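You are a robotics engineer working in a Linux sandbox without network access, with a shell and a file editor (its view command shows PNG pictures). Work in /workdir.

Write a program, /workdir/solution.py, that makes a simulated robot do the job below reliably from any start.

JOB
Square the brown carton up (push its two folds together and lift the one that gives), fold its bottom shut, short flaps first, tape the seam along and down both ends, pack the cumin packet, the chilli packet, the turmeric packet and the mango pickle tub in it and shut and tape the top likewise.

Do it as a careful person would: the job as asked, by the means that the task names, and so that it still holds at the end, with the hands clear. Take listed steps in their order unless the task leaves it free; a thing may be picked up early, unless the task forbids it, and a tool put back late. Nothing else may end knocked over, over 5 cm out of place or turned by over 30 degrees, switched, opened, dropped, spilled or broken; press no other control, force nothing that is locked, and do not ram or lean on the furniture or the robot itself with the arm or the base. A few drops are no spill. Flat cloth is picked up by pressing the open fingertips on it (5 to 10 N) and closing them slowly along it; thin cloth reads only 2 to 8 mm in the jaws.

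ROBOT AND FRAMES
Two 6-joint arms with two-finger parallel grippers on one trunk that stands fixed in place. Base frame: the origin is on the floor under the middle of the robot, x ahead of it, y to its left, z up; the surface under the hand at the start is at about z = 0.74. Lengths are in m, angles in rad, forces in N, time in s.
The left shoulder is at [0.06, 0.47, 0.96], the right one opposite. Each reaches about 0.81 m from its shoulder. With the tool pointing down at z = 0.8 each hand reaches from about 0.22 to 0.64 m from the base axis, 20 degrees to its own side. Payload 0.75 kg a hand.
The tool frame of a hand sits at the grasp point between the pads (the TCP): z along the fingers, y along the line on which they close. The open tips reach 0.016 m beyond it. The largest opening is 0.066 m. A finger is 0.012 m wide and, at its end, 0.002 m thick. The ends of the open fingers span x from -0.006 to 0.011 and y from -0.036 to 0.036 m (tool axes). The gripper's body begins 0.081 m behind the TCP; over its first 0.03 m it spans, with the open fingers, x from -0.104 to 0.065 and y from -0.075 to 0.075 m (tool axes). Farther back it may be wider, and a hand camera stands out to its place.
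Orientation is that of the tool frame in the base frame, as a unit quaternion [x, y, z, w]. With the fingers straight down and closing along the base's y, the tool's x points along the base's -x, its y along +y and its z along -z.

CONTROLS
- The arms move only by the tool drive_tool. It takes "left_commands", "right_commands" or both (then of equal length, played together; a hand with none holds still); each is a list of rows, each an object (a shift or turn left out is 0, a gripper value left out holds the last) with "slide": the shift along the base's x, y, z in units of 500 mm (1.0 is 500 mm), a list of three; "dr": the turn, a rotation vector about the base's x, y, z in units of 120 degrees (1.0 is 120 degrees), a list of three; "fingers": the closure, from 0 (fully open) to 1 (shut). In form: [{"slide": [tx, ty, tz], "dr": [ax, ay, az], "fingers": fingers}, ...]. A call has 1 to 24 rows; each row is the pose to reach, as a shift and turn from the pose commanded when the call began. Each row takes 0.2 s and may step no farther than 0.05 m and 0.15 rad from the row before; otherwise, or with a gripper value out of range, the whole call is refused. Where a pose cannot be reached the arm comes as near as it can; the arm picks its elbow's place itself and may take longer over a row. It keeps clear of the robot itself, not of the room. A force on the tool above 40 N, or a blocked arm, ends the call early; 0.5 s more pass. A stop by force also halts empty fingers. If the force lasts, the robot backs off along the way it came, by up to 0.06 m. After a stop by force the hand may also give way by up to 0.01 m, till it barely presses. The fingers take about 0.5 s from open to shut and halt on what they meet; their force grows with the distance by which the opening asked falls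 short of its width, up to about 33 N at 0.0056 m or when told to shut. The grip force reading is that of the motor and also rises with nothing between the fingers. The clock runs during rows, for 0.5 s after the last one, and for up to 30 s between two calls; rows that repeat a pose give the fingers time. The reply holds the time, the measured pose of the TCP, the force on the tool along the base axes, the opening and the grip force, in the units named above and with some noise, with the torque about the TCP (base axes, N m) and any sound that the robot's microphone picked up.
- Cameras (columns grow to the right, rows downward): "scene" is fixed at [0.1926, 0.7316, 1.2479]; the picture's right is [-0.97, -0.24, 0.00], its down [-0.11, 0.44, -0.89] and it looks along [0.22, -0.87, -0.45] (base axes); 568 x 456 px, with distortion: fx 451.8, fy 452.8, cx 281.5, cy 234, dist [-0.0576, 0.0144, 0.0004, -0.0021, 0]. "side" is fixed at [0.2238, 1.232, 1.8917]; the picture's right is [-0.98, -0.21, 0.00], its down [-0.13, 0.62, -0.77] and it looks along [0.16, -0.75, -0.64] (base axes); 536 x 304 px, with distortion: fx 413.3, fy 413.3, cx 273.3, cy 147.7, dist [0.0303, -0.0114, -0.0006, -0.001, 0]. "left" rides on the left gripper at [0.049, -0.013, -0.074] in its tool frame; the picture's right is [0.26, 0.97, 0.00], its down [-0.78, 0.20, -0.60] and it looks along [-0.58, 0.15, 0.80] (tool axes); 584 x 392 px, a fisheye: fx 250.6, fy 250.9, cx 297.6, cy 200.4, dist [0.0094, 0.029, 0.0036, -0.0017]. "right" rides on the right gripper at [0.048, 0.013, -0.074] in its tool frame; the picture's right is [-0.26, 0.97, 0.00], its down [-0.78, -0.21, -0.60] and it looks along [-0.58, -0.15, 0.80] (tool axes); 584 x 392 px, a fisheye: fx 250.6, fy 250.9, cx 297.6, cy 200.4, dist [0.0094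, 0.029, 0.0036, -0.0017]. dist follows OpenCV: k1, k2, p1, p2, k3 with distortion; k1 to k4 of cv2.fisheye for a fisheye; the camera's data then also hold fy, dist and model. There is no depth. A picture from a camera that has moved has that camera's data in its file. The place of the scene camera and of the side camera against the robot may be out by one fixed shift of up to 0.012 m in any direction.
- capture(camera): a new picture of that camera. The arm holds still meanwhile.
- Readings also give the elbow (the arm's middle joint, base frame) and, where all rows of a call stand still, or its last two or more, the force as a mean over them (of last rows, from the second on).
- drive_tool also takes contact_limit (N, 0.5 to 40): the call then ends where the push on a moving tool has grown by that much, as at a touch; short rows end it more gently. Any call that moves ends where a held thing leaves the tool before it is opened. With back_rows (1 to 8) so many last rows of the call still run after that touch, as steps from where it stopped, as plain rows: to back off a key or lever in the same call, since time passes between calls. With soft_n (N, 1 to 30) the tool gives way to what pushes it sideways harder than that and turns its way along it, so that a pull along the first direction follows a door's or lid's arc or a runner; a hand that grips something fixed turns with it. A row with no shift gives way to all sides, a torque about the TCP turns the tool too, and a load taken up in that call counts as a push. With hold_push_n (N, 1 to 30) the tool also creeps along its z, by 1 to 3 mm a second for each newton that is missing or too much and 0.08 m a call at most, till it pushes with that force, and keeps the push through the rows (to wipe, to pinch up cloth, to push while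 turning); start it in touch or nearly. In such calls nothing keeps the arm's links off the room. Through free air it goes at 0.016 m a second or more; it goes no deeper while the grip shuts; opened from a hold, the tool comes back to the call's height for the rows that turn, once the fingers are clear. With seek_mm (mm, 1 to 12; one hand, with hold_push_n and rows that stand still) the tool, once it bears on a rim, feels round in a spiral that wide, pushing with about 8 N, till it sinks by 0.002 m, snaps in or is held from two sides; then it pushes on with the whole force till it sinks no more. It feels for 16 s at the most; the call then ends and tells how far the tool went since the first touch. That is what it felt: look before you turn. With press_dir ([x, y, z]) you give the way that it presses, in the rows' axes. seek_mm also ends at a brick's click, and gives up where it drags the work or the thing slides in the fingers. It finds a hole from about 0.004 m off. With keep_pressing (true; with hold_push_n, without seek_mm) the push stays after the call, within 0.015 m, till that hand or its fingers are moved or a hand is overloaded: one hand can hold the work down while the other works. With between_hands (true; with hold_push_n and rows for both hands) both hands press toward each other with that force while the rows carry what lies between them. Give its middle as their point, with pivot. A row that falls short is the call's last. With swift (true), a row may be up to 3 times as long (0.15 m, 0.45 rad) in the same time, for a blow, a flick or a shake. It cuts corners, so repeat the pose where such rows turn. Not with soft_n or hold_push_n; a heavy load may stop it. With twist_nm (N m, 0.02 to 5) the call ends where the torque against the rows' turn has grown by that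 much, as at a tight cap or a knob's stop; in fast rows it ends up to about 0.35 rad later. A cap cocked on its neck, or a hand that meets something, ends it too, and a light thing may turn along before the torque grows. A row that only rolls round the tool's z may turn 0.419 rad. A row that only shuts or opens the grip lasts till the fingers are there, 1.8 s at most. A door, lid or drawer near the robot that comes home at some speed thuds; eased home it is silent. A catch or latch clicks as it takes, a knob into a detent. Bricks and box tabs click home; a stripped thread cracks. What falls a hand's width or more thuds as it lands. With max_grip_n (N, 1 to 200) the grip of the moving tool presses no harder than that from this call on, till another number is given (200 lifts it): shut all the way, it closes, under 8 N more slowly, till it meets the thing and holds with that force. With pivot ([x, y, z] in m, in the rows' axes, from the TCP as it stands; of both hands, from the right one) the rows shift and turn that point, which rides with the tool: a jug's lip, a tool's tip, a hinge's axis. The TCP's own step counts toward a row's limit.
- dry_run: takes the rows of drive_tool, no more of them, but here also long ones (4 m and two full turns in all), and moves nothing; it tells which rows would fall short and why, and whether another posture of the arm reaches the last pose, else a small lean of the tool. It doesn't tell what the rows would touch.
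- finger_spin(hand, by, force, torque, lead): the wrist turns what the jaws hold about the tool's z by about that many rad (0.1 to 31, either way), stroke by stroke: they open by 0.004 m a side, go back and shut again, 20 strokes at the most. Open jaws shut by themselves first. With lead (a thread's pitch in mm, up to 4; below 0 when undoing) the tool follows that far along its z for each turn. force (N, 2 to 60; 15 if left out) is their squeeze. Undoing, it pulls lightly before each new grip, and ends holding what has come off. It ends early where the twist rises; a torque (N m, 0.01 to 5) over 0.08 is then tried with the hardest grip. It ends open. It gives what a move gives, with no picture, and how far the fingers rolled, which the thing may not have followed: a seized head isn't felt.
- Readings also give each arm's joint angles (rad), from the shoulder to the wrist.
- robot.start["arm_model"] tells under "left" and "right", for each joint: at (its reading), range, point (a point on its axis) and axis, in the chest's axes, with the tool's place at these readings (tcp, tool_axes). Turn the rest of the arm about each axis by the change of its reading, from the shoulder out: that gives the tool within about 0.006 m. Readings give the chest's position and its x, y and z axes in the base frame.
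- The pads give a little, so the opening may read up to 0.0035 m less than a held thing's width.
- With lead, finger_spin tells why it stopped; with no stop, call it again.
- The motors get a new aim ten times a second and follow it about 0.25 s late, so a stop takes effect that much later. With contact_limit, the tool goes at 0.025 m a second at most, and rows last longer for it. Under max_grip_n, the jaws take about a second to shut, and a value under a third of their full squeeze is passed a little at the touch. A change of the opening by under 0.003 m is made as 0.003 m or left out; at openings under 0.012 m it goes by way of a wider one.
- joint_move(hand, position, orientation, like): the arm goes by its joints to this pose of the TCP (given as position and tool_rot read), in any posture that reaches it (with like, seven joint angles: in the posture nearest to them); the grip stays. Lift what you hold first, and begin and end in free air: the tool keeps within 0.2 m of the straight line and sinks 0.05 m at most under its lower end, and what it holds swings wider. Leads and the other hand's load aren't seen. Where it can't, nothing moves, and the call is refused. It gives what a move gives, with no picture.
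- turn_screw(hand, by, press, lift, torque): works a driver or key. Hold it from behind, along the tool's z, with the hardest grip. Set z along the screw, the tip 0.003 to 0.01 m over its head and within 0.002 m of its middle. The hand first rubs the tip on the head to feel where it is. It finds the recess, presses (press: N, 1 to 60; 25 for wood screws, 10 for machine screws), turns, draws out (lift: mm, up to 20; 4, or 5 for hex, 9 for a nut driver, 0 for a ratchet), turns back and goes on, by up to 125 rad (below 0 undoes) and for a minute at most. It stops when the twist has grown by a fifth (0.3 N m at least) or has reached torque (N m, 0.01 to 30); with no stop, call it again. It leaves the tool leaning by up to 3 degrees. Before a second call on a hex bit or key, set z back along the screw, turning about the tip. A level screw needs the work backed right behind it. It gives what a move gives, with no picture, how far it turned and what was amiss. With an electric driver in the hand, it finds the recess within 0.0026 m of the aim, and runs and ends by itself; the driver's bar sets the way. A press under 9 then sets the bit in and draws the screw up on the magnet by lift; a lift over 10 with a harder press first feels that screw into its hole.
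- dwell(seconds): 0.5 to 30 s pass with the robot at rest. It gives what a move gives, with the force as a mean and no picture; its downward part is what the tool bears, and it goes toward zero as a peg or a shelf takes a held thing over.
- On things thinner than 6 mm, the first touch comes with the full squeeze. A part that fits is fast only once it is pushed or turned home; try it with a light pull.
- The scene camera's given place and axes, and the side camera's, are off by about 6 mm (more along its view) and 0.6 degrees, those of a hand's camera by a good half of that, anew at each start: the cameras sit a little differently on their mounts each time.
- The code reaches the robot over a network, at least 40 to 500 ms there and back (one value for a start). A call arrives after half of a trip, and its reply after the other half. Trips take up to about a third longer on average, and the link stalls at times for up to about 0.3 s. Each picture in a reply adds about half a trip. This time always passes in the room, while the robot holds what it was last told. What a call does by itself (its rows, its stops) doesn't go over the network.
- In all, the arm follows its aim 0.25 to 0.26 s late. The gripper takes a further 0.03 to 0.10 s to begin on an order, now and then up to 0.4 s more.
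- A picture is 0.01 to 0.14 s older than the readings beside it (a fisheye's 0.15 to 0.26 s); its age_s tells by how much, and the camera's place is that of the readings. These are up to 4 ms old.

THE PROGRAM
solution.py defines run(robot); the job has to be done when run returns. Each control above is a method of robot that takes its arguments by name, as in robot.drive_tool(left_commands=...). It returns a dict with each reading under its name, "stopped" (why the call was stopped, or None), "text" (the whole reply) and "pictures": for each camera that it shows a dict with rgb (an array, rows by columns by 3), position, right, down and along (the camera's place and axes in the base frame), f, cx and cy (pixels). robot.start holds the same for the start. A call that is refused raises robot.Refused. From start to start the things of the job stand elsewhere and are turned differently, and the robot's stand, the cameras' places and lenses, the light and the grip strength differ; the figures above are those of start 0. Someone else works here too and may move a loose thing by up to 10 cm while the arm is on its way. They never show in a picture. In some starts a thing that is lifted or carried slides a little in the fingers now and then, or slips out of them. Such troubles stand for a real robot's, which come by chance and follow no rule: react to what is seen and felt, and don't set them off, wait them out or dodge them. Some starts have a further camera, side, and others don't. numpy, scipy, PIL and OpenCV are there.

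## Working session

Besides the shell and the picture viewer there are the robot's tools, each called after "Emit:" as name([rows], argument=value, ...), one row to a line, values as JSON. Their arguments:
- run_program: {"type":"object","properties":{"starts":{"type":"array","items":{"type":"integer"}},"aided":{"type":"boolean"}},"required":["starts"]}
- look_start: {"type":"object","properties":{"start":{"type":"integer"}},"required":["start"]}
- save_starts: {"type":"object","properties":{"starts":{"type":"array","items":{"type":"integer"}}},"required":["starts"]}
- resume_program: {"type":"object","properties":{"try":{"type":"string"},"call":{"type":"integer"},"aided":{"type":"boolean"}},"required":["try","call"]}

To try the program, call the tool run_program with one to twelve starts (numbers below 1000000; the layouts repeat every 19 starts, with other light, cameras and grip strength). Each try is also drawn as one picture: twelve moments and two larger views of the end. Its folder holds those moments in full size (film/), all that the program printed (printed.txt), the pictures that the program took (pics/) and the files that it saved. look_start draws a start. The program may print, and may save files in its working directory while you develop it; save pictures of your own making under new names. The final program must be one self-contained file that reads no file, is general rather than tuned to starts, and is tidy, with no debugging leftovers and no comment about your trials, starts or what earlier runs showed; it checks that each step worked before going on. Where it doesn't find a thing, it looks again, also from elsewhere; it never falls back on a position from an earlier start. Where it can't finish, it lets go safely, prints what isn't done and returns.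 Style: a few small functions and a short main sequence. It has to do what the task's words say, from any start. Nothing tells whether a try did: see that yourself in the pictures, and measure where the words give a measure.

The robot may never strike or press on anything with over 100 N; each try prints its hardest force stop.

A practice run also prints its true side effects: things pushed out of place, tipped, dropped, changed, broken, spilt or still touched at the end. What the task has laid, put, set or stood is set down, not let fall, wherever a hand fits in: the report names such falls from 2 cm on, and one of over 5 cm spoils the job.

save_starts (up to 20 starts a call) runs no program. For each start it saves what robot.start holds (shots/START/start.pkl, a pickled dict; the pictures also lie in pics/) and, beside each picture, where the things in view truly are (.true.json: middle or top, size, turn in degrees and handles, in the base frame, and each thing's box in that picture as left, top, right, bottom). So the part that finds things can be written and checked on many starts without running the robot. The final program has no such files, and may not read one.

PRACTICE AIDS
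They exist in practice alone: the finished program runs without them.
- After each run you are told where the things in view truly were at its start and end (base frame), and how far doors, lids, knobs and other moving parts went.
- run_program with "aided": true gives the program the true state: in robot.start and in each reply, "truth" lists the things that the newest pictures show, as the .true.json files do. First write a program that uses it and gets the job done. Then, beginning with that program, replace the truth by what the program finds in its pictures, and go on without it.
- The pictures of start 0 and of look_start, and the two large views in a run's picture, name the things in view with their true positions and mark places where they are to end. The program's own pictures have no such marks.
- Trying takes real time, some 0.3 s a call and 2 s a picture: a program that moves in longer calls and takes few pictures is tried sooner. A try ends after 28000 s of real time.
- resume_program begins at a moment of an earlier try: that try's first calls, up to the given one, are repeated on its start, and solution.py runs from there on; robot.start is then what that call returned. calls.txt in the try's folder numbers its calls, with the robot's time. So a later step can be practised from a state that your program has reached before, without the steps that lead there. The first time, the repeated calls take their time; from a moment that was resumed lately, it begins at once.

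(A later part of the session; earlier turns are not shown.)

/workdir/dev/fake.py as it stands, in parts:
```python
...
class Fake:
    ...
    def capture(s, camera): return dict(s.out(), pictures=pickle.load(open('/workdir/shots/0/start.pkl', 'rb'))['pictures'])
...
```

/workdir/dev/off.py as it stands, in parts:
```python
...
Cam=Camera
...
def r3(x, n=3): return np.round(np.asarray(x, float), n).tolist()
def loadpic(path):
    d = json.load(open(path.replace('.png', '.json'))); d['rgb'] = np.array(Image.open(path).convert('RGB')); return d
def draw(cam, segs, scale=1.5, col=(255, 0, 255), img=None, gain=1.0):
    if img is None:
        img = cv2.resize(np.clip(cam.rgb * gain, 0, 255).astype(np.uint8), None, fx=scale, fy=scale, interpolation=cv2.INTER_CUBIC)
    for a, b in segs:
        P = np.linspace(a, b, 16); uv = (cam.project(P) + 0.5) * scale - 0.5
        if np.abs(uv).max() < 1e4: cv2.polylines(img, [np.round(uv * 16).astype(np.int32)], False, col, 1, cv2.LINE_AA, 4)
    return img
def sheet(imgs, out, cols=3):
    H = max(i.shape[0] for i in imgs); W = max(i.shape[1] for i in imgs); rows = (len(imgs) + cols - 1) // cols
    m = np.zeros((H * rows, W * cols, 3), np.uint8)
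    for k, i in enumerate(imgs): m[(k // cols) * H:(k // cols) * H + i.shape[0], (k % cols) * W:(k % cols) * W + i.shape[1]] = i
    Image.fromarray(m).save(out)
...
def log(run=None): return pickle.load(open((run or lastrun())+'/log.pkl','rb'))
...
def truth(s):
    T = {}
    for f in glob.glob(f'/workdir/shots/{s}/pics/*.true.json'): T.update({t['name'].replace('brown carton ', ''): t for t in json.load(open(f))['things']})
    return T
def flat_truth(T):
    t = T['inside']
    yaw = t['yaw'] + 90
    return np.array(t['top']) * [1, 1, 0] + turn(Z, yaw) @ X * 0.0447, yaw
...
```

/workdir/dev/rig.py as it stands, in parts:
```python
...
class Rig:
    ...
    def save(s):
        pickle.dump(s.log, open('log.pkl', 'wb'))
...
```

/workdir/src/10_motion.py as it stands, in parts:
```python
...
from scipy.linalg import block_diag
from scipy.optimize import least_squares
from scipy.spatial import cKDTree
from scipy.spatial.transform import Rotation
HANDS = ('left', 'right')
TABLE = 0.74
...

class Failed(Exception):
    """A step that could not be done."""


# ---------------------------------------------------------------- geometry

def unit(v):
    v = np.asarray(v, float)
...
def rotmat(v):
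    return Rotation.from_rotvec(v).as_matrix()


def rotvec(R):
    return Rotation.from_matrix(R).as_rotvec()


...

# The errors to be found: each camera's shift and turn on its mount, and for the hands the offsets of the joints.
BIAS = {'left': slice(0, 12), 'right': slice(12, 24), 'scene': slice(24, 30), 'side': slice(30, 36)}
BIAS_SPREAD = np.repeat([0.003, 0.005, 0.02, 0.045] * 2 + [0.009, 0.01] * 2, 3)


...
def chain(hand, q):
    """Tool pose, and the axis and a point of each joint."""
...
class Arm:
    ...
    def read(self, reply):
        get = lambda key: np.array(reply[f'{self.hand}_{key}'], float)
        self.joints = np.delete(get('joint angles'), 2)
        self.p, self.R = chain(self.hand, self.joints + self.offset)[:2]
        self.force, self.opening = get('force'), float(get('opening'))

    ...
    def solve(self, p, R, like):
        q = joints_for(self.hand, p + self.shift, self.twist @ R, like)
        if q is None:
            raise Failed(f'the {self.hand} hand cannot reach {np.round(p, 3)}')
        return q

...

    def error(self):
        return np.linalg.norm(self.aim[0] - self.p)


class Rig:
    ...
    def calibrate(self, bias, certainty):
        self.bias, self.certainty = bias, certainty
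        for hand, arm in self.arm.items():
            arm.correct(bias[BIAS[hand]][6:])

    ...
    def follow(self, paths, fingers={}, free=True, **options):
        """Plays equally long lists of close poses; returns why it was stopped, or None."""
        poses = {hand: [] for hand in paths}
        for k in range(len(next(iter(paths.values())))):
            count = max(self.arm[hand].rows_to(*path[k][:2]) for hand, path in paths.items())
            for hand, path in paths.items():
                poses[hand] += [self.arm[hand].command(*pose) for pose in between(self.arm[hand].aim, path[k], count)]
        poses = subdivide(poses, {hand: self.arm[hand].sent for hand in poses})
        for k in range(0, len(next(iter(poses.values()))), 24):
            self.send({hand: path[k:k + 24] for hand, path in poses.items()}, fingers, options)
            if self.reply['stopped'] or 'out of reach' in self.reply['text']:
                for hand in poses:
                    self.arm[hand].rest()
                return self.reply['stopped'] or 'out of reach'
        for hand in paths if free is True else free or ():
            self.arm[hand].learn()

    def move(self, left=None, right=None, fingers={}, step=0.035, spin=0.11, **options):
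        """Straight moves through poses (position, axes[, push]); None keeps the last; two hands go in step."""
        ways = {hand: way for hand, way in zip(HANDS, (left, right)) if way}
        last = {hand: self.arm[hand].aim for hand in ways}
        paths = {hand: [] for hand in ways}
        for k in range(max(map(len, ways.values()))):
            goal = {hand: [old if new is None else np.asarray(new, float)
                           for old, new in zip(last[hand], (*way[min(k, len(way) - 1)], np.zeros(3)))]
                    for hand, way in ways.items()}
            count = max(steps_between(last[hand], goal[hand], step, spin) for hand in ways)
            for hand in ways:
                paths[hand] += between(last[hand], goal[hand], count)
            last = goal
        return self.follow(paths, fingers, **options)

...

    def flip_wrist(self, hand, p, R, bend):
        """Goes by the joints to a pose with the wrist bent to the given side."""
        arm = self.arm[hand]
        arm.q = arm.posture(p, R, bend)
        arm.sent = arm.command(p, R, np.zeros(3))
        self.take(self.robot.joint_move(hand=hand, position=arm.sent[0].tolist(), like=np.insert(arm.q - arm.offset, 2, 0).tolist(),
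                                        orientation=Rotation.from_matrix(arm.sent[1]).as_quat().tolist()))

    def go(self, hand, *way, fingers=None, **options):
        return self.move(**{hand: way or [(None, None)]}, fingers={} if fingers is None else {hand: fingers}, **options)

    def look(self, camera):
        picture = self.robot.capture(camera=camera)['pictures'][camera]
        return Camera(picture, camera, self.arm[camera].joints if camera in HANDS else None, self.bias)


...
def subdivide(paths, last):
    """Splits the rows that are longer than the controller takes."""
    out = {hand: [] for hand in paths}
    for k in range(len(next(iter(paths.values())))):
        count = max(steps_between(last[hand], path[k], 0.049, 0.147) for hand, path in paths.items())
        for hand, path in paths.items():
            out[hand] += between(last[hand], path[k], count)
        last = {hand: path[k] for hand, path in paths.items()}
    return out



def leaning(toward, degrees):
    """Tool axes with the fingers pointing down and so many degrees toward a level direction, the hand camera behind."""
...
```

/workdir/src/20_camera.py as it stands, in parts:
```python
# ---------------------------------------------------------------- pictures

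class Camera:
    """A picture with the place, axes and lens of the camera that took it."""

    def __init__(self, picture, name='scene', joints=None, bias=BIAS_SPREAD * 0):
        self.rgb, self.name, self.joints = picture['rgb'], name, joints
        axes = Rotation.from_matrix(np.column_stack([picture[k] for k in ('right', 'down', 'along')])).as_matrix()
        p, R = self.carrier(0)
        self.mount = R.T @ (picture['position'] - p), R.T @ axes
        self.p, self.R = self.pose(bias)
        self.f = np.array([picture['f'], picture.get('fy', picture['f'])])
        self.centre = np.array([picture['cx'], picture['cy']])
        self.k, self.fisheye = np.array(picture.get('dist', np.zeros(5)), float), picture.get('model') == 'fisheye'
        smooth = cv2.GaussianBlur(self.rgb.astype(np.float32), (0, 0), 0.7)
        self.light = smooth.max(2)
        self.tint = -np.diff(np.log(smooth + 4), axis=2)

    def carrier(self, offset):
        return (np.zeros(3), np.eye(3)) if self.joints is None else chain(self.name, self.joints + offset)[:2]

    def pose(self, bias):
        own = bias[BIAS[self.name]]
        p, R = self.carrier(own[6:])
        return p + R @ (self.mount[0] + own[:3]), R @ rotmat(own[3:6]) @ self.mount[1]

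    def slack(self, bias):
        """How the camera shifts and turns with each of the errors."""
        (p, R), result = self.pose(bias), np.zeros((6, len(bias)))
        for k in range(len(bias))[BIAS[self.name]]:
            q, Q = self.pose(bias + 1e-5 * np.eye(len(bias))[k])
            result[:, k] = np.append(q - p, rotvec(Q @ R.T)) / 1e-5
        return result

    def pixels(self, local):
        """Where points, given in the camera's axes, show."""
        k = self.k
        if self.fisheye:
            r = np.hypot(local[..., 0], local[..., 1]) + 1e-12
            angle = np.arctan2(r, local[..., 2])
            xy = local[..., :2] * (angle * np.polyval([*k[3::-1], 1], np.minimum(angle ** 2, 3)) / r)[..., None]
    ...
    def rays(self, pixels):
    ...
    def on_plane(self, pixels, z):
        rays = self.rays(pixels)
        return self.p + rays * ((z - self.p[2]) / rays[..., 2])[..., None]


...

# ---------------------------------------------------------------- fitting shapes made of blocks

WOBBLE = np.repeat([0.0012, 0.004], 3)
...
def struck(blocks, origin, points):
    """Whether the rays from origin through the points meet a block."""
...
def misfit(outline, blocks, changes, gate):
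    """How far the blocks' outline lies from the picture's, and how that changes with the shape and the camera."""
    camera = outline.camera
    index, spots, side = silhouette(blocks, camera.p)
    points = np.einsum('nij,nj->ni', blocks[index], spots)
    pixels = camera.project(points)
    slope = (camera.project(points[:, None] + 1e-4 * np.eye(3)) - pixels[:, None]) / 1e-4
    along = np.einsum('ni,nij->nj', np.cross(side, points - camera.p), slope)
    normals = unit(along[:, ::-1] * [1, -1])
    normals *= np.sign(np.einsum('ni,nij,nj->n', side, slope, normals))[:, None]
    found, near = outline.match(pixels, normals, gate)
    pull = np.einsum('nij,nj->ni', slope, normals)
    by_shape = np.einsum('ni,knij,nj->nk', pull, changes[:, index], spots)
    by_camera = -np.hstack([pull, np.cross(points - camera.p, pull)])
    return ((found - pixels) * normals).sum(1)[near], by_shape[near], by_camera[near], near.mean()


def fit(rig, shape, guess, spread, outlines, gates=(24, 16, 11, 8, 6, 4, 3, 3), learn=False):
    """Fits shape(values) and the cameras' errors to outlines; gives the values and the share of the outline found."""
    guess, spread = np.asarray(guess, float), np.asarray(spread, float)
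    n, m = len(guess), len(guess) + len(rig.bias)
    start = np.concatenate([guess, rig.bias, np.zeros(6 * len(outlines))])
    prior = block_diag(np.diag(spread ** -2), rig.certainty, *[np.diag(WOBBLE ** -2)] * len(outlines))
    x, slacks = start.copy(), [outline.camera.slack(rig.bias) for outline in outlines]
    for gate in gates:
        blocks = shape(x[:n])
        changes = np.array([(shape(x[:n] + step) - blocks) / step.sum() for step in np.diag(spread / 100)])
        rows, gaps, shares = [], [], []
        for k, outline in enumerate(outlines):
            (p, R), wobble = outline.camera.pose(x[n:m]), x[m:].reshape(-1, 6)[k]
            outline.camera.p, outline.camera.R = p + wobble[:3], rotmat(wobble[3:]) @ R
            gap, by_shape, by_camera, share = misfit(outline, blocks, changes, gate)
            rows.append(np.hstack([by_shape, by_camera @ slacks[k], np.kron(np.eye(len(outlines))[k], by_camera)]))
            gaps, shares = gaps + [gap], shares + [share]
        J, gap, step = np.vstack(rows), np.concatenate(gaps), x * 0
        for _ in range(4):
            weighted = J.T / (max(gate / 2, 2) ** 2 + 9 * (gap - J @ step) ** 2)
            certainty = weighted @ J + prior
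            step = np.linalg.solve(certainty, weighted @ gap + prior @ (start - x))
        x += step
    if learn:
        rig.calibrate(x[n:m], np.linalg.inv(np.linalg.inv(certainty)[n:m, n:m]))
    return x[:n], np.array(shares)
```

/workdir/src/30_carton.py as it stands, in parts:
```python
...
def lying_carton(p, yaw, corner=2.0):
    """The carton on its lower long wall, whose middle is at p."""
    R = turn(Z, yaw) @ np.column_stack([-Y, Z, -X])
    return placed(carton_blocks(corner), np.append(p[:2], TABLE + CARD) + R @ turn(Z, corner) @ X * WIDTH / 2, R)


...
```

```bash
cd /workdir; cat dev/h.py; echo ------; cat dev/e26.py; echo -----; cat dev/e29.py; ls runs; sed -n 1,60p runs/022_start4/say.txt | cut -c1-250
```

```text
def lean(hand, t, a=X):
    s = SIDE[hand]; u = np.cross(Z, a)
    return frame(s * u * np.sin(np.radians(t)) - Z * np.cos(np.radians(t)), -s * a)
def tipat(p, R, off=np.array([0.0025, 0, 0.016])):
    return (np.asarray(p) - R @ off, R)
------
def trial(rig):
    box = Carton([0.29, 0.014], 90, True); aided_locate(box); QUIET[0] = True
    fold_short_flaps(rig, box); aided_locate(box)
    fold_far_flap(rig, box, 'left'); aided_locate(box); QUIET[0] = False
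    park(rig, 'right'); rig.look('right')
    swing(rig, box, 2, np.array([0.385, 0.07, 0]), -108); aided_locate(box); QUIET[0] = True
    fold_long_flaps(rig, box); aided_locate(box); rig.look('left'); rig.look('right')
    gun = true_gun(); take_gun(rig, gun); rig.look('right')
    hold_seam(rig, box); aided_locate(box); QUIET[0] = False
    roll_tape(rig, box); aided_locate(box); QUIET[0] = True
    put_gun(rig, gun); say(true_gun()[0], gun[0]); park(rig, *HANDS); rig.look('scene'); rig.look('left'); rig.look('right')
-----
def trial(rig):
    box = Carton([0.3825, 0.0775], -18, True); QUIET[0] = True
    far, near = LENGTH / 2 + 0.006 + ROLLER_RADIUS, -LENGTH / 2 - 0.002 - ROLLER_RADIUS
    def pose(along, up, lean, forward=0.0, down=0.0, across=0.0):
        G = box.axes @ turn(Y, -lean) @ np.column_stack([-Z, X, -Y])
        return box.at(along, across, up + 0.003 + ROLLER_RADIUS) + G @ (GRIP - ROLLER), G @ HOLD, box.axes @ [forward, 0, -down]
    def roll(*way, **options):
        n = len(rig.heard); rig.go('right', *[pose(*step) for step in way], **{'free': False, **options})
        say(r3(way[-1]), roller_line(TRUTH, rig.arm['right'].R, box), rig.heard[n:])
    for up in (-0.058, -0.048, -0.038, -0.028, -0.018): roll((far, up, 0, -5), step=0.008)
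    for d in (0.0, 0.004, 0.008, 0.012, 0.018, 0.025, 0.035): roll((far + d, -0.018, 0), step=0.008)
    for push, step in ((8, 0.008), (5, 0.004), (5, 0.008)):
        roll((far + 0.02, -0.04, 0), (far + 0.015, -0.068, 0)); roll((far, -0.068, 0, -push), step=0.005)
        roll((far, -0.015, 0, -push), step=step); roll((far + 0.035, -0.015, 0), step=0.008)
    roll((far + 0.02, -0.04, 0), (far + 0.015, -0.068, 0)); roll((far, -0.068, 0, -6), step=0.005)
    roll((far, -0.015, 0, -6), step=0.005)
    roll((far - 0.003, 0.003, 0, -1), (far - 0.018, 0.004, 0, -2), step=0.006)
    roll((far - 0.025, -0.002, 2, 0, 10), (far - 0.05, -0.002, 3, 0, 10), step=0.008)
    for k, d in enumerate((0.002, 0.005, 0.008, 0.012, 0.018, 0.025, 0.035)): roll((far - 0.05 - 0.004 * k, d, 3), step=0.008)
002_start1
003_start1
004_start1
005_start1
005_start2
005_start9
006_start1
007_start1
008_start1
009_start1
010_start1
011_start1
012_start1
013_start1
014_start1
014_start20
015_start1
015_start20
016_start1
016_start20
016_start3
016_start39
017_start1
017_start20
017_start3
017_start5
018_start1
018_start3
018_start5
019_start1
019_start2
019_start20
019_start4
020_start1
020_start4
021_start1
021_start4
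022_start1
022_start4
023_start4
024_start4
025_start4
026_start4
027_start4
028_start4
029_start4
030_start4
031_start1
031_start4
031_start7
032_start4
033_start4
034_start4
035_start4
036_start4
037_start4
038_start4
039_start4
040_start4
041_start4
042_start4
043_start4
044_start4
045_start4
046_start4
047_start4
048_start4
049_start4
050_start4
051_start4
052_start4
#20 29s L [0.34,0.22,0.75] e[6,5,-1] 1d F[-5,15,8] o0 R [0.346,-0.142,0.762] e[-2,1,0] 1d F[1,-14,6] o0 C [0.342, 0.118, 0.742] -90 0 lw=2.0 
#21 30s L [0.34,0.22,0.75] e[6,5,-1] 1d F[-3,20,7] o0 R [0.346,-0.14,0.783] e[-4,-1,-2] 1d F[2,-18,-8] o0 C [0.342, 0.118, 0.742] -90 0 lw=8.1 
#22 32s L [0.34,0.22,0.75] e[7,5,-1] 1d F[-0,18,7] o0 R [0.346,-0.133,0.808] e[-2,-3,0] 1d F[-2,-23,-2] o0 C [0.342, 0.118, 0.742] -90 0 lw=19.6 
#23 33s L [0.34,0.22,0.75] e[7,5,-1] 1d F[0,15,8] o0 R [0.346,-0.115,0.843] e[0,2,10] 2d F[-2,-18,5] o0 C [0.342, 0.118, 0.742] -90 0 lw=39.9 
#24 35s L [0.34,0.22,0.75] e[7,5,-2] 1d F[0,14,6] o0 R [0.346,-0.089,0.871] e[-7,10,12] 3d F[-2,-11,4] o0 C [0.342, 0.118, 0.742] -90 0 lw=58.7 
#25 37s L [0.34,0.22,0.75] e[4,2,-3] 1d F[-2,6,3] o0 R [0.346,0.002,0.906] e[-5,-0,0] 1d F[-8,-15,4] o0 C [0.339, 0.113, 0.742] -90 0 lw=94.4 
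#26 38s L [0.34,0.22,0.75] e[5,7,-3] 1d F[-3,8,1] o0 R [0.346,0.008,0.907] e[-4,0,-1] 1d F[-7,-12,12] o0 C [0.34, 0.112, 0.742] -90 0 lw=96.8 
B [0.346, 0.02, 0.745] [0.34, 0.007, 0.743]
#27 42s L [0.349,0.115,0.922] e[-1,2,-2] 0d F[0,1,4] o0 R [0.346,0.008,0.907] e[-4,3,-1] 1d F[-2,-5,9] o0 C [0.34, 0.112, 0.742] -90 0 lw=97.9 
#28 42s L [0.349,0.115,0.919] e[-2,2,-4] 0d F[-6,5,0] o0 R [0.346,0.008,0.907] e[-4,3,-1] 1d F[-3,-6,9] o0 C [0.34, 0.112, 0.742] -90 0 lw=98.0 
#29 43s L [0.349,0.115,0.916] e[-1,2,-3] 1d F[-3,3,3] o0 R [0.346,0.008,0.907] e[-4,4,-1] 1d F[-2,-5,9] o0 C [0.34, 0.112, 0.742] -90 0 lw=98.0 
#30 44s L [0.349,0.115,0.913] e[-0,1,-1] 0d F[-0,1,4] o0 R [0.346,0.008,0.907] e[-4,4,-1] 1d F[-2,-4,9] o0 C [0.34, 0.112, 0.742] -90 0 lw=98.0 
#31 45s L [0.349,0.115,0.91] e[0,-0,-1] 0d F[1,-0,5] o0 R [0.346,0.008,0.907] e[-4,4,-1] 1d F[-1,-4,9] o0 C [0.34, 0.112, 0.742] -90 0 lw=98.1 
#32 46s L [0.349,0.115,0.907] e[0,-1,-1] 0d F[2,0,4] o0 R [0.346,0.008,0.907] e[-4,4,-1] 1d F[-2,-4,9] o0 C [0.34, 0.112, 0.742] -90 0 lw=98.1 
#33 47s L [0.349,0.115,0.904] e[0,-1,0] 0d F[1,-0,6] o0 R [0.346,0.008,0.907] e[-4,4,-1] 1d F[-0,-4,9] o0 C [0.34, 0.112, 0.742] -90 0 lw=98.1 
#34 48s L [0.349,0.115,0.901] e[1,-2,3] 0d F[0,1,8] o0 R [0.346,0.008,0.907] e[-4,4,-1] 1d F[-2,-4,9] o0 C [0.34, 0.112, 0.742] -90 0 lw=98.1 
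#35 49s L [0.349,0.115,0.898] e[1,-2,6] 1d F[-1,3,11] o0 R [0.346,0.008,0.907] e[-4,4,-1] 1d F[-2,-4,10] o0 C [0.34, 0.112, 0.742] -90 0 lw=98.1 
#36 50s L [0.349,0.141,0.899] e[0,1,-2] 1d F[8,-5,1] o0 R [0.346,0.034,0.904] e[-8,3,-3] 1d F[-6,-12,0] o0 C [0.34, 0.112, 0.742] -90 0 lw=109.7 
#37 51s L [0.349,0.141,0.899] e[0,1,-2] 1d F[7,-5,2] o0 R [0.338,-0.064,0.951] e[1,0,1] 1d F[7,9,-2] o0 C [0.34, 0.112, 0.742] -90 0 lw=109.8 
#38 54s L [0.349,0.212,0.858] e[-4,-12,6] 1d F[-1,-7,16] o0 C [0.338, 0.113, 0.743] -90 1 lw=135.0 
#40 60s L [0.349,0.115,0.943] e[2,-2,1] 0d F[1,-0,-6] o0 C [0.34, 0.112, 0.742] -90 0 lw=88.7 
#41 64s L [0.341,0.276,0.952] e[2,-2,-0] 0d F[-5,-2,3] o66 R [0.341,-0.056,0.952] e[-1,-1,-0] 1d F[1,0,4] o66 C [0.34, 0.112, 0.742] -90 0 lw=88.7 
#42 65s L [0.341,0.261,0.832] e[-1,1,-0] 0d F[-3,2,6] o66 R [0.341,-0.041,0.832] e[-1,0,2] 0d F[-4,-5,6] o66 C [0.34, 0.112, 0.742] -90 0 lw=88.7 
#43 67s L [0.341,0.232,0.832] e[-1,3,-2] 1d F[-3,15,-0] o66 R [0.341,-0.012,0.832] e[-6,1,2] 1d F[-10,-22,10] o66 C [0.344, 0.115, 0.742] -91 0 lw=89.1 
#44 68s L [0.341,0.232,0.862] e[-1,2,3] 0d F[5,12,-8] o66 R [0.341,-0.012,0.862] e[-5,1,-7] 1d F[6,-4,-11] o66 C [0.345, 0.118, 0.77] -91 4 lw=90.9 
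#45 69s L [0.342,0.232,0.916] e[1,2,2] 0d F[6,10,-6] o66 R [0.342,-0.012,0.916] e[-3,-1,-6] 1d F[4,-4,-10] o66 C [0.314, 0.119, 0.829] -91 26 lw=94.3 
#46 72s L [0.342,0.232,0.914] e[1,3,-3] 1d F[-3,11,2] o66 R [0.342,-0.012,0.914] e[1,-2,-1] 0d F[-5,-14,3] o66 C [0.266, 0.095, 0.892] -95 92 lw=111.6 
#47 74s L [0.352,0.202,0.876] e[5,2,2] 1d F[-3,11,5] o66 R [0.352,-0.042,0.876] e[-5,5,6] 2d F[-1,-6,7] o66 C [0.268, 0.078, 0.87] -100 91 lw=108.0 
#48 75s L [0.352,0.202,0.862] e[6,1,6] 1d F[-2,10,9] o66 R [0.352,-0.042,0.862] e[-2,5,8] 2d F[-6,-12,9] o66 C [0.267, 0.081, 0.866] -101 90 lw=105.4 
#49 77s L [0.352,0.246,0.864] e[-2,-1,1] 1d F[3,-1,-7] o66 R [0.352,-0.086,0.864] e[0,1,-1] 0d F[5,4,-8] o66 C [0.261, 0.087, 0.866] -97 90 lw=96.7 
```

```bash
cd /workdir; cat > tmp/t.py <<'E'
exec(open('dev/off.py').read())
for s in range(19):
    T=truth(s); o,yaw=flat_truth(T); line=f'{s:2d}'
    for h in HANDS:
        f=glob.glob(f'shots/{s}/pics/*_{h}.png')[0]; c=Camera(loadpic(f))
        uv=np.mgrid[4:c.rgb.shape[1]:6,4:c.rgb.shape[0]:6].reshape(2,-1).T; P=c.on_plane(uv,TABLE); t=c.tint[uv[:,1],uv[:,0]]; L=c.light[uv[:,1],uv[:,0]]
        on=struck(lying_carton(o,yaw),c.p,c.p+c.rays(uv))&(L>30)
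        tab=(P[:,0]>0.25)&(P[:,0]<0.7)&(np.abs(P[:,1])<0.5)&~on&(L>60)&(c.rays(uv)[:,2]<0)
        allb=L>np.percentile(L,60)
        line+=f" | {h[0]} tab {r3(np.median(t[tab],0),2)} L{np.median(L[tab]):.0f} all {r3(np.median(t[allb],0),2)} cart-tab {r3(np.median(t[on],0)-np.median(t[tab],0),2) if on.sum()>50 else ''} L{np.median(L[on]) if on.sum()>50 else 0:.0f}"
    print(line)
E
python3 tmp/t.py
```

```text
 0 | l tab [-0.03, 0.09] L85 all [0.01, 0.12] cart-tab [0.21, 0.2] L114 | r tab [0.02, 0.13] L122 all [0.03, 0.13] cart-tab [0.16, 0.16] L131
 1 | l tab [-0.07, 0.1] L100 all [-0.03, 0.11] cart-tab [0.2, 0.2] L116 | r tab [-0.02, 0.14] L106 all [-0.02, 0.13] cart-tab [0.16, 0.17] L105
 2 | l tab [-0.07, 0.12] L108 all [-0.03, 0.13] cart-tab [0.2, 0.19] L123 | r tab [-0.0, 0.15] L100 all [0.0, 0.15] cart-tab [0.17, 0.18] L103
 3 | l tab [-0.04, 0.15] L108 all [0.0, 0.16] cart-tab [0.2, 0.19] L128 | r tab [-0.0, 0.15] L121 all [0.0, 0.15] cart-tab [0.17, 0.18] L111
 4 | l tab [-0.03, 0.19] L101 all [0.0, 0.2] cart-tab [0.2, 0.19] L108 | r tab [-0.01, 0.2] L107 all [-0.0, 0.2] cart-tab [0.17, 0.18] L103
 5 | l tab [-0.08, 0.09] L81 all [-0.04, 0.14] cart-tab [0.21, 0.22] L99 | r tab [0.02, 0.17] L115 all [0.02, 0.17] cart-tab [0.16, 0.17] L117
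 6 | l tab [-0.08, 0.06] L102 all [-0.05, 0.07] cart-tab [0.2, 0.18] L108 | r tab [-0.02, 0.09] L104 all [-0.01, 0.09] cart-tab [0.17, 0.17] L107
 7 | l tab [-0.01, 0.17] L85 all [0.01, 0.17] cart-tab [0.21, 0.2] L97 | r tab [-0.57, 0.25] L94 all [-0.05, 0.14] cart-tab  L0
 8 | l tab [-0.03, 0.12] L91 all [0.01, 0.19] cart-tab [0.21, 0.25] L118 | r tab [-0.52, 0.31] L81 all [0.01, 0.19] cart-tab  L0
 9 | l tab [-0.0, 0.15] L96 all [0.03, 0.18] cart-tab [0.21, 0.21] L115 | r tab [0.04, 0.18] L111 all [0.05, 0.18] cart-tab [0.17, 0.17] L111
10 | l tab [-0.07, 0.08] L100 all [-0.03, 0.09] cart-tab [0.21, 0.19] L105 | r tab [0.02, 0.15] L108 all [0.03, 0.14] cart-tab [0.17, 0.18] L104
11 | l tab [-0.04, 0.08] L81 all [-0.04, 0.16] cart-tab [0.21, 0.26] L109 | r tab [0.0, 0.18] L105 all [0.01, 0.18] cart-tab [0.17, 0.17] L113
12 | l tab [-0.06, 0.15] L103 all [-0.02, 0.15] cart-tab [0.21, 0.19] L114 | r tab [-0.03, 0.18] L110 all [-0.03, 0.18] cart-tab [0.17, 0.17] L99
13 | l tab [-0.08, 0.11] L90 all [-0.04, 0.11] cart-tab [0.21, 0.2] L95 | r tab [-0.57, 0.23] L106 all [-0.04, 0.12] cart-tab  L0
14 | l tab [-0.01, 0.14] L105 all [0.02, 0.16] cart-tab [0.21, 0.21] L126 | r tab [-0.48, 0.31] L82 all [0.04, 0.19] cart-tab  L0
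15 | l tab [-0.07, 0.13] L110 all [-0.03, 0.14] cart-tab [0.21, 0.2] L121 | r tab [-0.0, 0.14] L135 all [0.01, 0.15] cart-tab [0.16, 0.19] L135
16 | l tab [-0.06, 0.09] L79 all [-0.03, 0.15] cart-tab [0.21, 0.25] L107 | r tab [-0.01, 0.16] L120 all [-0.01, 0.15] cart-tab [0.17, 0.17] L124
17 | l tab [0.03, 0.2] L92 all [0.05, 0.22] cart-tab [0.19, 0.2] L113 | r tab [-0.47, 0.32] L81 all [0.06, 0.2] cart-tab  L0
18 | l tab [-0.06, 0.16] L123 all [-0.02, 0.16] cart-tab [0.21, 0.21] L130 | r tab [0.01, 0.22] L114 all [0.01, 0.22] cart-tab [0.17, 0.19] L125
```

```bash
cd /workdir; rm -f tmp/a.png; python3 -c "
exec(open('dev/off.py').read()); print([(e['n'],e['cam']) for e in log('runs/047_start4') if e['cam']]); 
ims=[draw(Camera(loadpic(glob.glob(f'shots/{s}/pics/*_{h}.png')[0])),[],1,gain=1.3) for s,h in ((4,'left'),(4,'right'))]
ims+=[draw(Cam(e['pic']),[],1,gain=1.3) for e in log('runs/047_start4') if e['cam'] in HANDS][:4]
sheet(ims,'tmp/a.png',3)"
```

```text
[(146, 'left'), (151, 'left'), (166, 'left'), (171, 'left'), (184, 'left'), (188, 'right'), (193, 'right'), (203, 'right'), (208, 'right'), (217, 'right'), (220, 'scene')]
```

View /workdir/tmp/a.png

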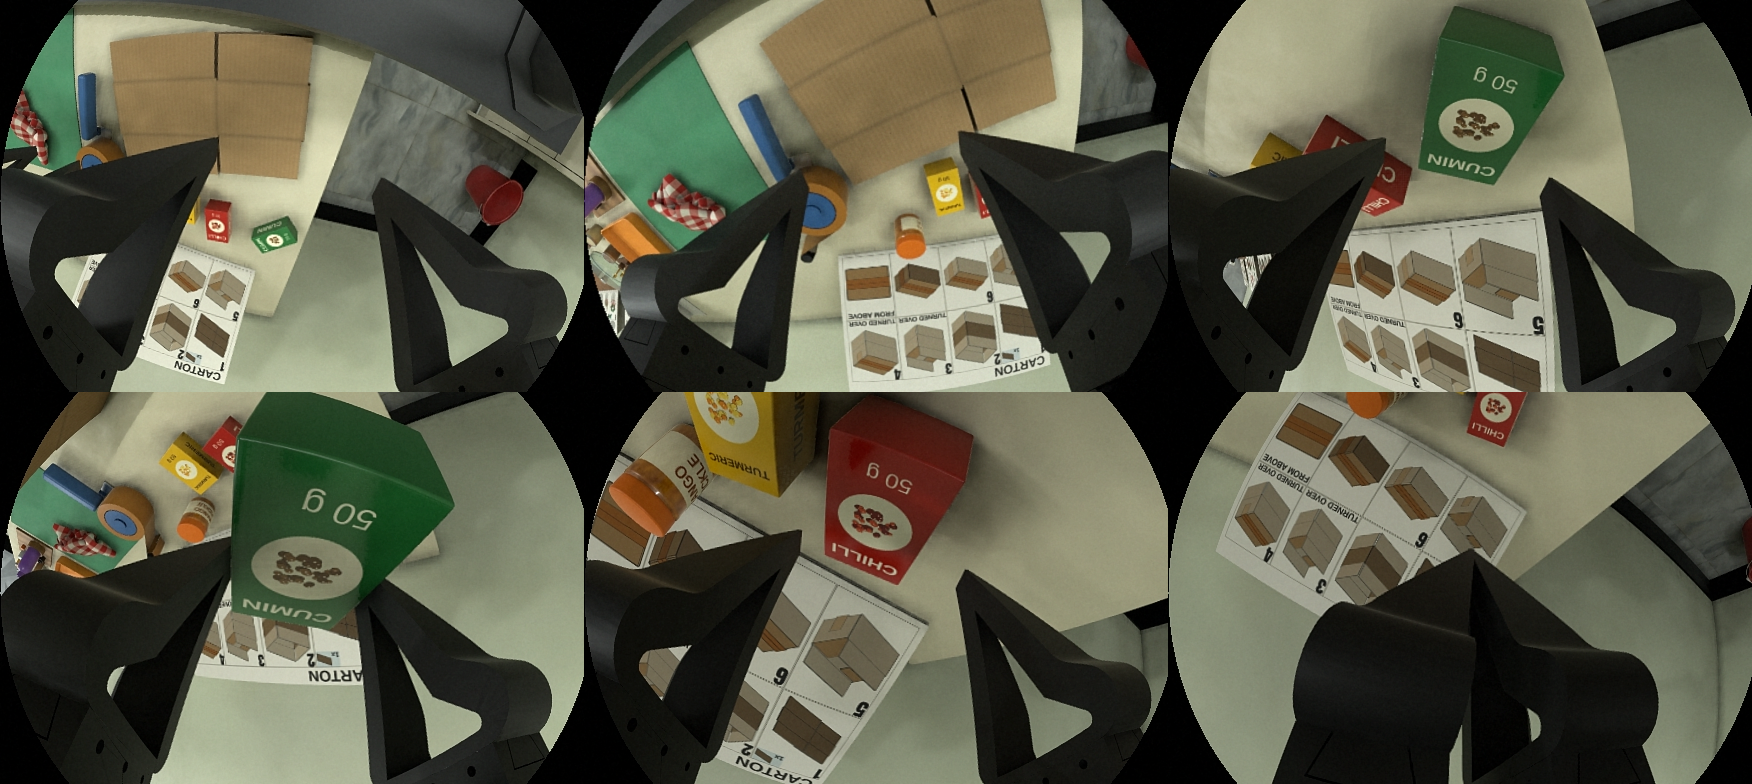

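```bash
cd /workdir; cp -r src tmp/src_old; python3 - <<'E'
import re
s=open('src/10_motion.py').read()
s=s.replace("from scipy.optimize import least_squares\n","from scipy.ndimage import binary_fill_holes\n")
s=s.replace('''class Failed(Exception):
    """A step that could not be done."""
''','''class Failed(Exception):
    """A step that could not be done."""


class Stopped(Failed):
    """A move that ended early: it was blocked, or the hand lost what it held."""
''')
s=s.replace("""# The errors to be found: each camera's shift and turn on its mount, and for the hands the offsets of the joints.
BIAS = {'left': slice(0, 12), 'right': slice(12, 24), 'scene': slice(24, 30), 'side': slice(30, 36)}
BIAS_SPREAD = np.repeat([0.003, 0.005, 0.02, 0.045] * 2 + [0.009, 0.01] * 2, 3)
""","""# The errors to be found for each hand: its camera's shift and turn on the mount, and the offsets of the joints.
BIAS = {'left': slice(0, 12), 'right': slice(12, 24)}
BIAS_SPREAD = np.repeat([0.003, 0.005, 0.02, 0.045] * 2, 3)
""")
a=s.index("    def flip_wrist"); b=s.index("    def go(self")
s=s[:a]+s[b:]
s=s.replace('''    def look(self, camera):
        picture = self.robot.capture(camera=camera)['pictures'][camera]
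        return Camera(picture, camera, self.arm[camera].joints if camera in HANDS else None, self.bias)
''','''    def look(self, hand):
        return Camera(self.robot.capture(camera=hand)['pictures'][hand], hand, self.arm[hand].joints, self.bias)
''')
s=s.replace('''        """Plays equally long lists of close poses; returns why it was stopped, or None."""''','''        """Plays equally long lists of close poses; free tells that they end in free air."""''')
s=s.replace("""                return self.reply['stopped'] or 'out of reach'
""","""                raise Stopped(self.reply['stopped'] or 'a pose was out of reach')
""")
s=s.replace("        return self.follow(paths, fingers, **options)","        self.follow(paths, fingers, **options)").replace("        return self.move(**{hand: way","        self.move(**{hand: way")
s=s.replace("""    return out



def leaning""","""    return out


def leaning""")
s=s.replace('''
    def error(self):
        return np.linalg.norm(self.aim[0] - self.p)
''','')
open('src/10_motion.py','w').write(s)

s=open('src/20_camera.py').read()
a=s.index("# ---------------------------------------------------------------- fitting shapes")
head='''# ---------------------------------------------------------------- pictures

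class Camera:
    """A picture of a hand's fisheye camera; tint holds how much warmer and greener than the table each pixel is."""

    def __init__(self, picture, hand, joints, bias):
        self.hand, self.joints = hand, joints
        axes = Rotation.from_matrix(np.column_stack([picture[k] for k in ('right', 'down', 'along')])).as_matrix()
        p, R = chain(hand, joints)[:2]
        self.mount = R.T @ (picture['position'] - p), R.T @ axes
        self.p, self.R = self.pose(bias)
        self.f, self.centre = np.array([picture['f'], picture['fy']]), np.array([picture['cx'], picture['cy']])
        self.lens = [*picture['dist'][::-1], 1]
        smooth = cv2.GaussianBlur(picture['rgb'].astype(np.float32), (0, 0), 0.7)
        self.light, tint = smooth.max(2), np.log(smooth + 4) @ [[1, -1], [0, 2], [-1, -1]] - 0.14
        table = self.sample(np.dstack([tint, self.light]), grid((0.23, 0.68), (-0.2, 0.35), TABLE, 0.01)).reshape(-1, 3)
        bare = (table[:, 2] > 50) & (np.abs(table[:, :2]) < [0.2, 0.12]).all(1)
        self.tint = tint - np.median([*table[bare, :2], *np.zeros((10, 2))], 0)

    def pose(self, bias):
        own = bias[BIAS[self.hand]]
        p, R = chain(self.hand, self.joints + own[6:])[:2]
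        return p + R @ (self.mount[0] + own[:3]), R @ rotmat(own[3:6]) @ self.mount[1]

    def slack(self, bias):
        """How the camera shifts and turns with each of the errors."""
        p, R = self.pose(bias)
        poses = [self.pose(bias + step) for step in 1e-5 * np.eye(len(bias))]
        return np.array([[*(q - p), *rotvec(Q @ R.T)] for q, Q in poses]).T / 1e-5

    def project(self, points):
        local = (np.asarray(points, float) - self.p) @ self.R
        r = np.hypot(local[..., 0], local[..., 1]) + 1e-12
        angle = np.arctan2(r, local[..., 2])
        return local[..., :2] * (angle * np.polyval(self.lens, np.minimum(angle ** 2, 3)) / r)[..., None] * self.f + self.centre

    def sample(self, image, points):
        """What an image holds where a list or grid of points shows; zero beyond its border."""
        pixels = self.project(points).astype(np.float32)
        values = cv2.remap(np.float32(image), pixels.reshape(-1, pixels.shape[-2], 2), None, cv2.INTER_LINEAR)
        return values.reshape(pixels.shape[:-1] + image.shape[2:])


def grid(x, y, z, step):
    return np.stack(np.broadcast_arrays(np.arange(*x, step), np.arange(*y, step)[:, None], z), -1)


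class Outline:
    """The patches of one tint in a picture and their border; dark pixels, such as the fingers, tell nothing."""

    def __init__(self, camera, tint):
        low, high = np.transpose(tint)
        likeness = np.minimum(np.minimum(camera.tint - low, high - camera.tint).min(2) / 0.15, (camera.light - 14) / 8)
        inside = binary_fill_holes(cv2.medianBlur(np.uint8(likeness > 0), 3))
        self.camera, self.vote = camera, np.where(inside, 1, np.where(camera.light > 48, -1, 0))
        self.clear = cv2.erode(np.uint8(self.vote != 0), np.ones((7, 7), np.uint8), borderValue=0)
        rows, columns = np.nonzero(inside & self.clear > cv2.erode(np.uint8(inside), np.ones((3, 3), np.uint8)))
        soft = cv2.GaussianBlur(np.clip(likeness, -1, 1), (0, 0), 1.2)
        slope = np.column_stack([cv2.Sobel(soft, cv2.CV_64F, *d)[rows, columns] / 8 for d in ((1, 0), (0, 1))])
        steep = np.linalg.norm(slope, axis=1)
        keep = steep > 0.1
        self.normals = -slope[keep] / steep[keep, None]
        beyond = np.clip(soft[rows, columns][keep] / steep[keep], -1.5, 1.5)
        self.points = np.column_stack([columns, rows])[keep] + self.normals * beyond[:, None]

    def match(self, pixels, normals, gate):
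        """For each pixel the nearest border point that faces the same way, and whether it lies within the gate."""
        if not len(self.points):
            return pixels, np.zeros(len(pixels), bool)
        far, index = cKDTree(np.hstack([self.points, self.normals * gate * 2])).query(np.hstack([pixels, normals * gate * 2]))
        return self.points[index], far < gate


'''
s=head+s[a:]
s=s.replace("""    return ((found - pixels) * normals).sum(1)[near], by_shape[near], by_camera[near], near.mean()
""","""    in_view = near | (camera.sample(outline.clear, points) > 0.5)
    return ((found - pixels) * normals).sum(1)[near], by_shape[near], by_camera[near], in_view.sum()
""")
a=s.index("def fit(")
s=s[:a]+'''def fit(rig, shape, guess, spread, outlines, wobble=WOBBLE, learn=False):
    """Fits shape(values) to outlines; gives the values and the share of the shape's outline that was found."""
    guess, spread = np.asarray(guess, float), np.asarray(spread, float)
    n, m = len(guess), len(guess) + len(rig.bias)
    start = np.concatenate([guess, rig.bias, np.zeros(6 * len(outlines))])
    prior = block_diag(np.diag(spread ** -2), rig.certainty, *[np.diag(wobble ** -2)] * len(outlines))
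    x, slacks = start.copy(), [outline.camera.slack(rig.bias) * learn for outline in outlines]
    for gate in (24, 16, 11, 8, 6, 4, 3, 3):
        blocks = shape(x[:n])
        changes = np.array([(shape(x[:n] + step) - blocks) / step.sum() for step in np.diag(spread / 100)])
        rows, gaps, in_view = [], [], 0
        for k, outline in enumerate(outlines):
            (p, R), own = outline.camera.pose(x[n:m]), x[m:].reshape(-1, 6)[k]
            outline.camera.p, outline.camera.R = p + own[:3], rotmat(own[3:]) @ R
            gap, by_shape, by_camera, count = misfit(outline, blocks, changes, gate)
            rows.append(np.hstack([by_shape, by_camera @ slacks[k], np.kron(np.eye(len(outlines))[k], by_camera)]))
            gaps, in_view = gaps + [gap], in_view + count
        J, gap, step = np.vstack(rows), np.concatenate(gaps), x * 0
        for _ in range(4):
            weighted = J.T / (max(gate / 2, 2) ** 2 + 9 * (gap - J @ step) ** 2)
            certainty = weighted @ J + prior
            step = np.linalg.solve(certainty, weighted @ gap + prior @ (start - x))
        x += step
    if learn:
        rig.calibrate(x[n:m], np.linalg.inv(np.linalg.inv(certainty)[n:m, n:m]))
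    return x[:n], len(gap) / max(in_view, 20)


'''
open('src/20_camera.py','w').write(s)
E
python3 - <<'E'
import json,glob
for f in glob.glob('/workdir/shots/4/pics/000_left.true.json')+glob.glob('/workdir/shots/4/pics/000_side.true.json'):
    for t in json.load(open(f))['things']: print({k:v for k,v in t.items() if k not in ('box',)})
    break
E
cat > tmp/t.py <<'E'
import pickle, numpy as np, cv2
from PIL import Image
L=pickle.load(open('runs/047_start4/log.pkl','rb'))
ims=[e['pic']['rgb'] for e in L if e['cam']=='right'][:4]
S=pickle.load(open('shots/7/start.pkl','rb'))['pictures']; print({k:(type(v),np.shape(v)) for k,v in S['left'].items()})
L=pickle.load(open('runs/031_start4/log.pkl','rb'))
ims+=[e['pic']['rgb'] for e in L if e['cam']=='right'][:2]
Image.fromarray(np.uint8(np.clip(np.vstack([np.hstack(ims[:3]),np.hstack(ims[3:])])*1.3,0,255))).save('tmp/a.png')
E
rm tmp/a.png; python3 tmp/t.py
```

```text
{'name': 'brown carton', 'centre': [0.324, 0.039, 0.742], 'size': [0.21, 0.101, 0.004], 'yaw': -80.0, 'tilt': 0, 'foot_top_z': [0.74, 0.743]}
{'name': 'cumin packet', 'centre': [0.566, 0.149, 0.758], 'size': [0.048, 0.085, 0.036], 'yaw': -139.0, 'tilt': 0, 'foot_top_z': [0.74, 0.776]}
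{'name': 'brown carton inside', 'top': [0.28, 0.032, 0.818], 'size': [0.198, 0.138], 'yaw': -80.0}
{'name': 'chilli packet', 'centre': [0.566, 0.027, 0.758], 'size': [0.048, 0.085, 0.036], 'yaw': -84.0, 'tilt': 0, 'foot_top_z': [0.74, 0.776]}
{'name': 'turmeric packet', 'centre': [0.535, -0.048, 0.758], 'size': [0.048, 0.085, 0.036], 'yaw': -87.0, 'tilt': 0, 'foot_top_z': [0.74, 0.776]}
{'name': 'mango pickle tub', 'centre': [0.61, -0.126, 0.774], 'size': [0.052, 0.052, 0.068], 'yaw': 177.0, 'tilt': 0, 'foot_top_z': [0.74, 0.808]}
{'name': 'brown carton back wall', 'centre': [0.349, -0.108, 0.751], 'moves': 'turns', 'axis': [-0.99, -0.17, 0.0], 'pivot': [0.367, -0.212, 0.749], 'now': 178.0, 'shut_open': [90.0, 0.0]}
{'name': 'brown carton back bottom flap', 'centre': [0.261, -0.123, 0.751], 'handles': [[0.238, -0.162, 0.751]], 'moves': 'turns', 'axis': [0.17, -0.99, 0.0], 'pivot': [0.299, -0.117, 0.751], 'now': 0.0, 'shut_open': [90.0, 0.0]}
{'name': 'brown carton back top flap', 'centre': [0.437, -0.093, 0.751], 'handles': [[0.466, -0.088, 0.751]], 'moves': 'turns', 'axis': [-0.17, 0.99, 0.0], 'pivot': [0.399, -0.1, 0.751], 'now': 0.0, 'shut_open': [90.0, 0.0]}
{'name': 'brown carton front bottom flap', 'centre': [0.236, 0.024, 0.742], 'handles': [[0.201, 0.053, 0.742]], 'moves': 'turns', 'axis': [-0.17, 0.99, 0.0], 'pivot': [0.274, 0.031, 0.742], 'now': 0.0, 'shut_open': [90.0, 0.0]}
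{'name': 'brown carton left wall', 'centre': [0.319, 0.069, 0.748], 'moves': 'turns', 'axis': [-0.99, -0.17, 0.0], 'pivot': [0.331, -0.005, 0.749], 'now': 2.0, 'shut_open': [90.0, 0.0]}
{'name': 'brown carton left bottom flap', 'centre': [0.235, 0.055, 0.748], 'handles': [[0.21, 0.026, 0.749]], 'moves': 'turns', 'axis': [0.17, -0.98, 0.03], 'pivot': [0.272, 0.061, 0.748], 'now': 0.0, 'shut_open': [90.0, 0.0]}
{'name': 'brown carton front top flap', 'centre': [0.411, 0.054, 0.742], 'handles': [[0.441, 0.059, 0.742]], 'moves': 'turns', 'axis': [0.17, -0.99, 0.0], 'pivot': [0.374, 0.048, 0.742], 'now': 0.0, 'shut_open': [90.0, 0.0]}
{'name': 'blue tape gun', 'centre': [0.453, -0.262, 0.769], 'size': [0.307, 0.125, 0.058], 'yaw': -3.0, 'tilt': 0, 'foot_top_z': [0.74, 0.798], 'handles': [[0.359, -0.274, 0.769]]}
{'name': 'brown carton left top flap', 'centre': [0.402, 0.083, 0.748], 'handles': [[0.432, 0.088, 0.748]], 'moves': 'turns', 'axis': [-0.17, 0.98, -0.03], 'pivot': [0.365, 0.077, 0.748], 'now': 0.0, 'shut_open': [90.0, 0.0]}
{'position': (<class 'numpy.ndarray'>, (3,)), 'right': (<class 'numpy.ndarray'>, (3,)), 'down': (<class 'numpy.ndarray'>, (3,)), 'along': (<class 'numpy.ndarray'>, (3,)), 'f': (<class 'float'>, ()), 'cx': (<class 'float'>, ()), 'cy': (<class 'float'>, ()), 'fy': (<class 'float'>, ()), 'dist': (<class 'numpy.ndarray'>, (4,)), 'model': (<class 'str'>, ()), 'age_s': (<class 'float'>, ()), 'rgb': (<class 'numpy.ndarray'>, (392, 584, 3))}
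```

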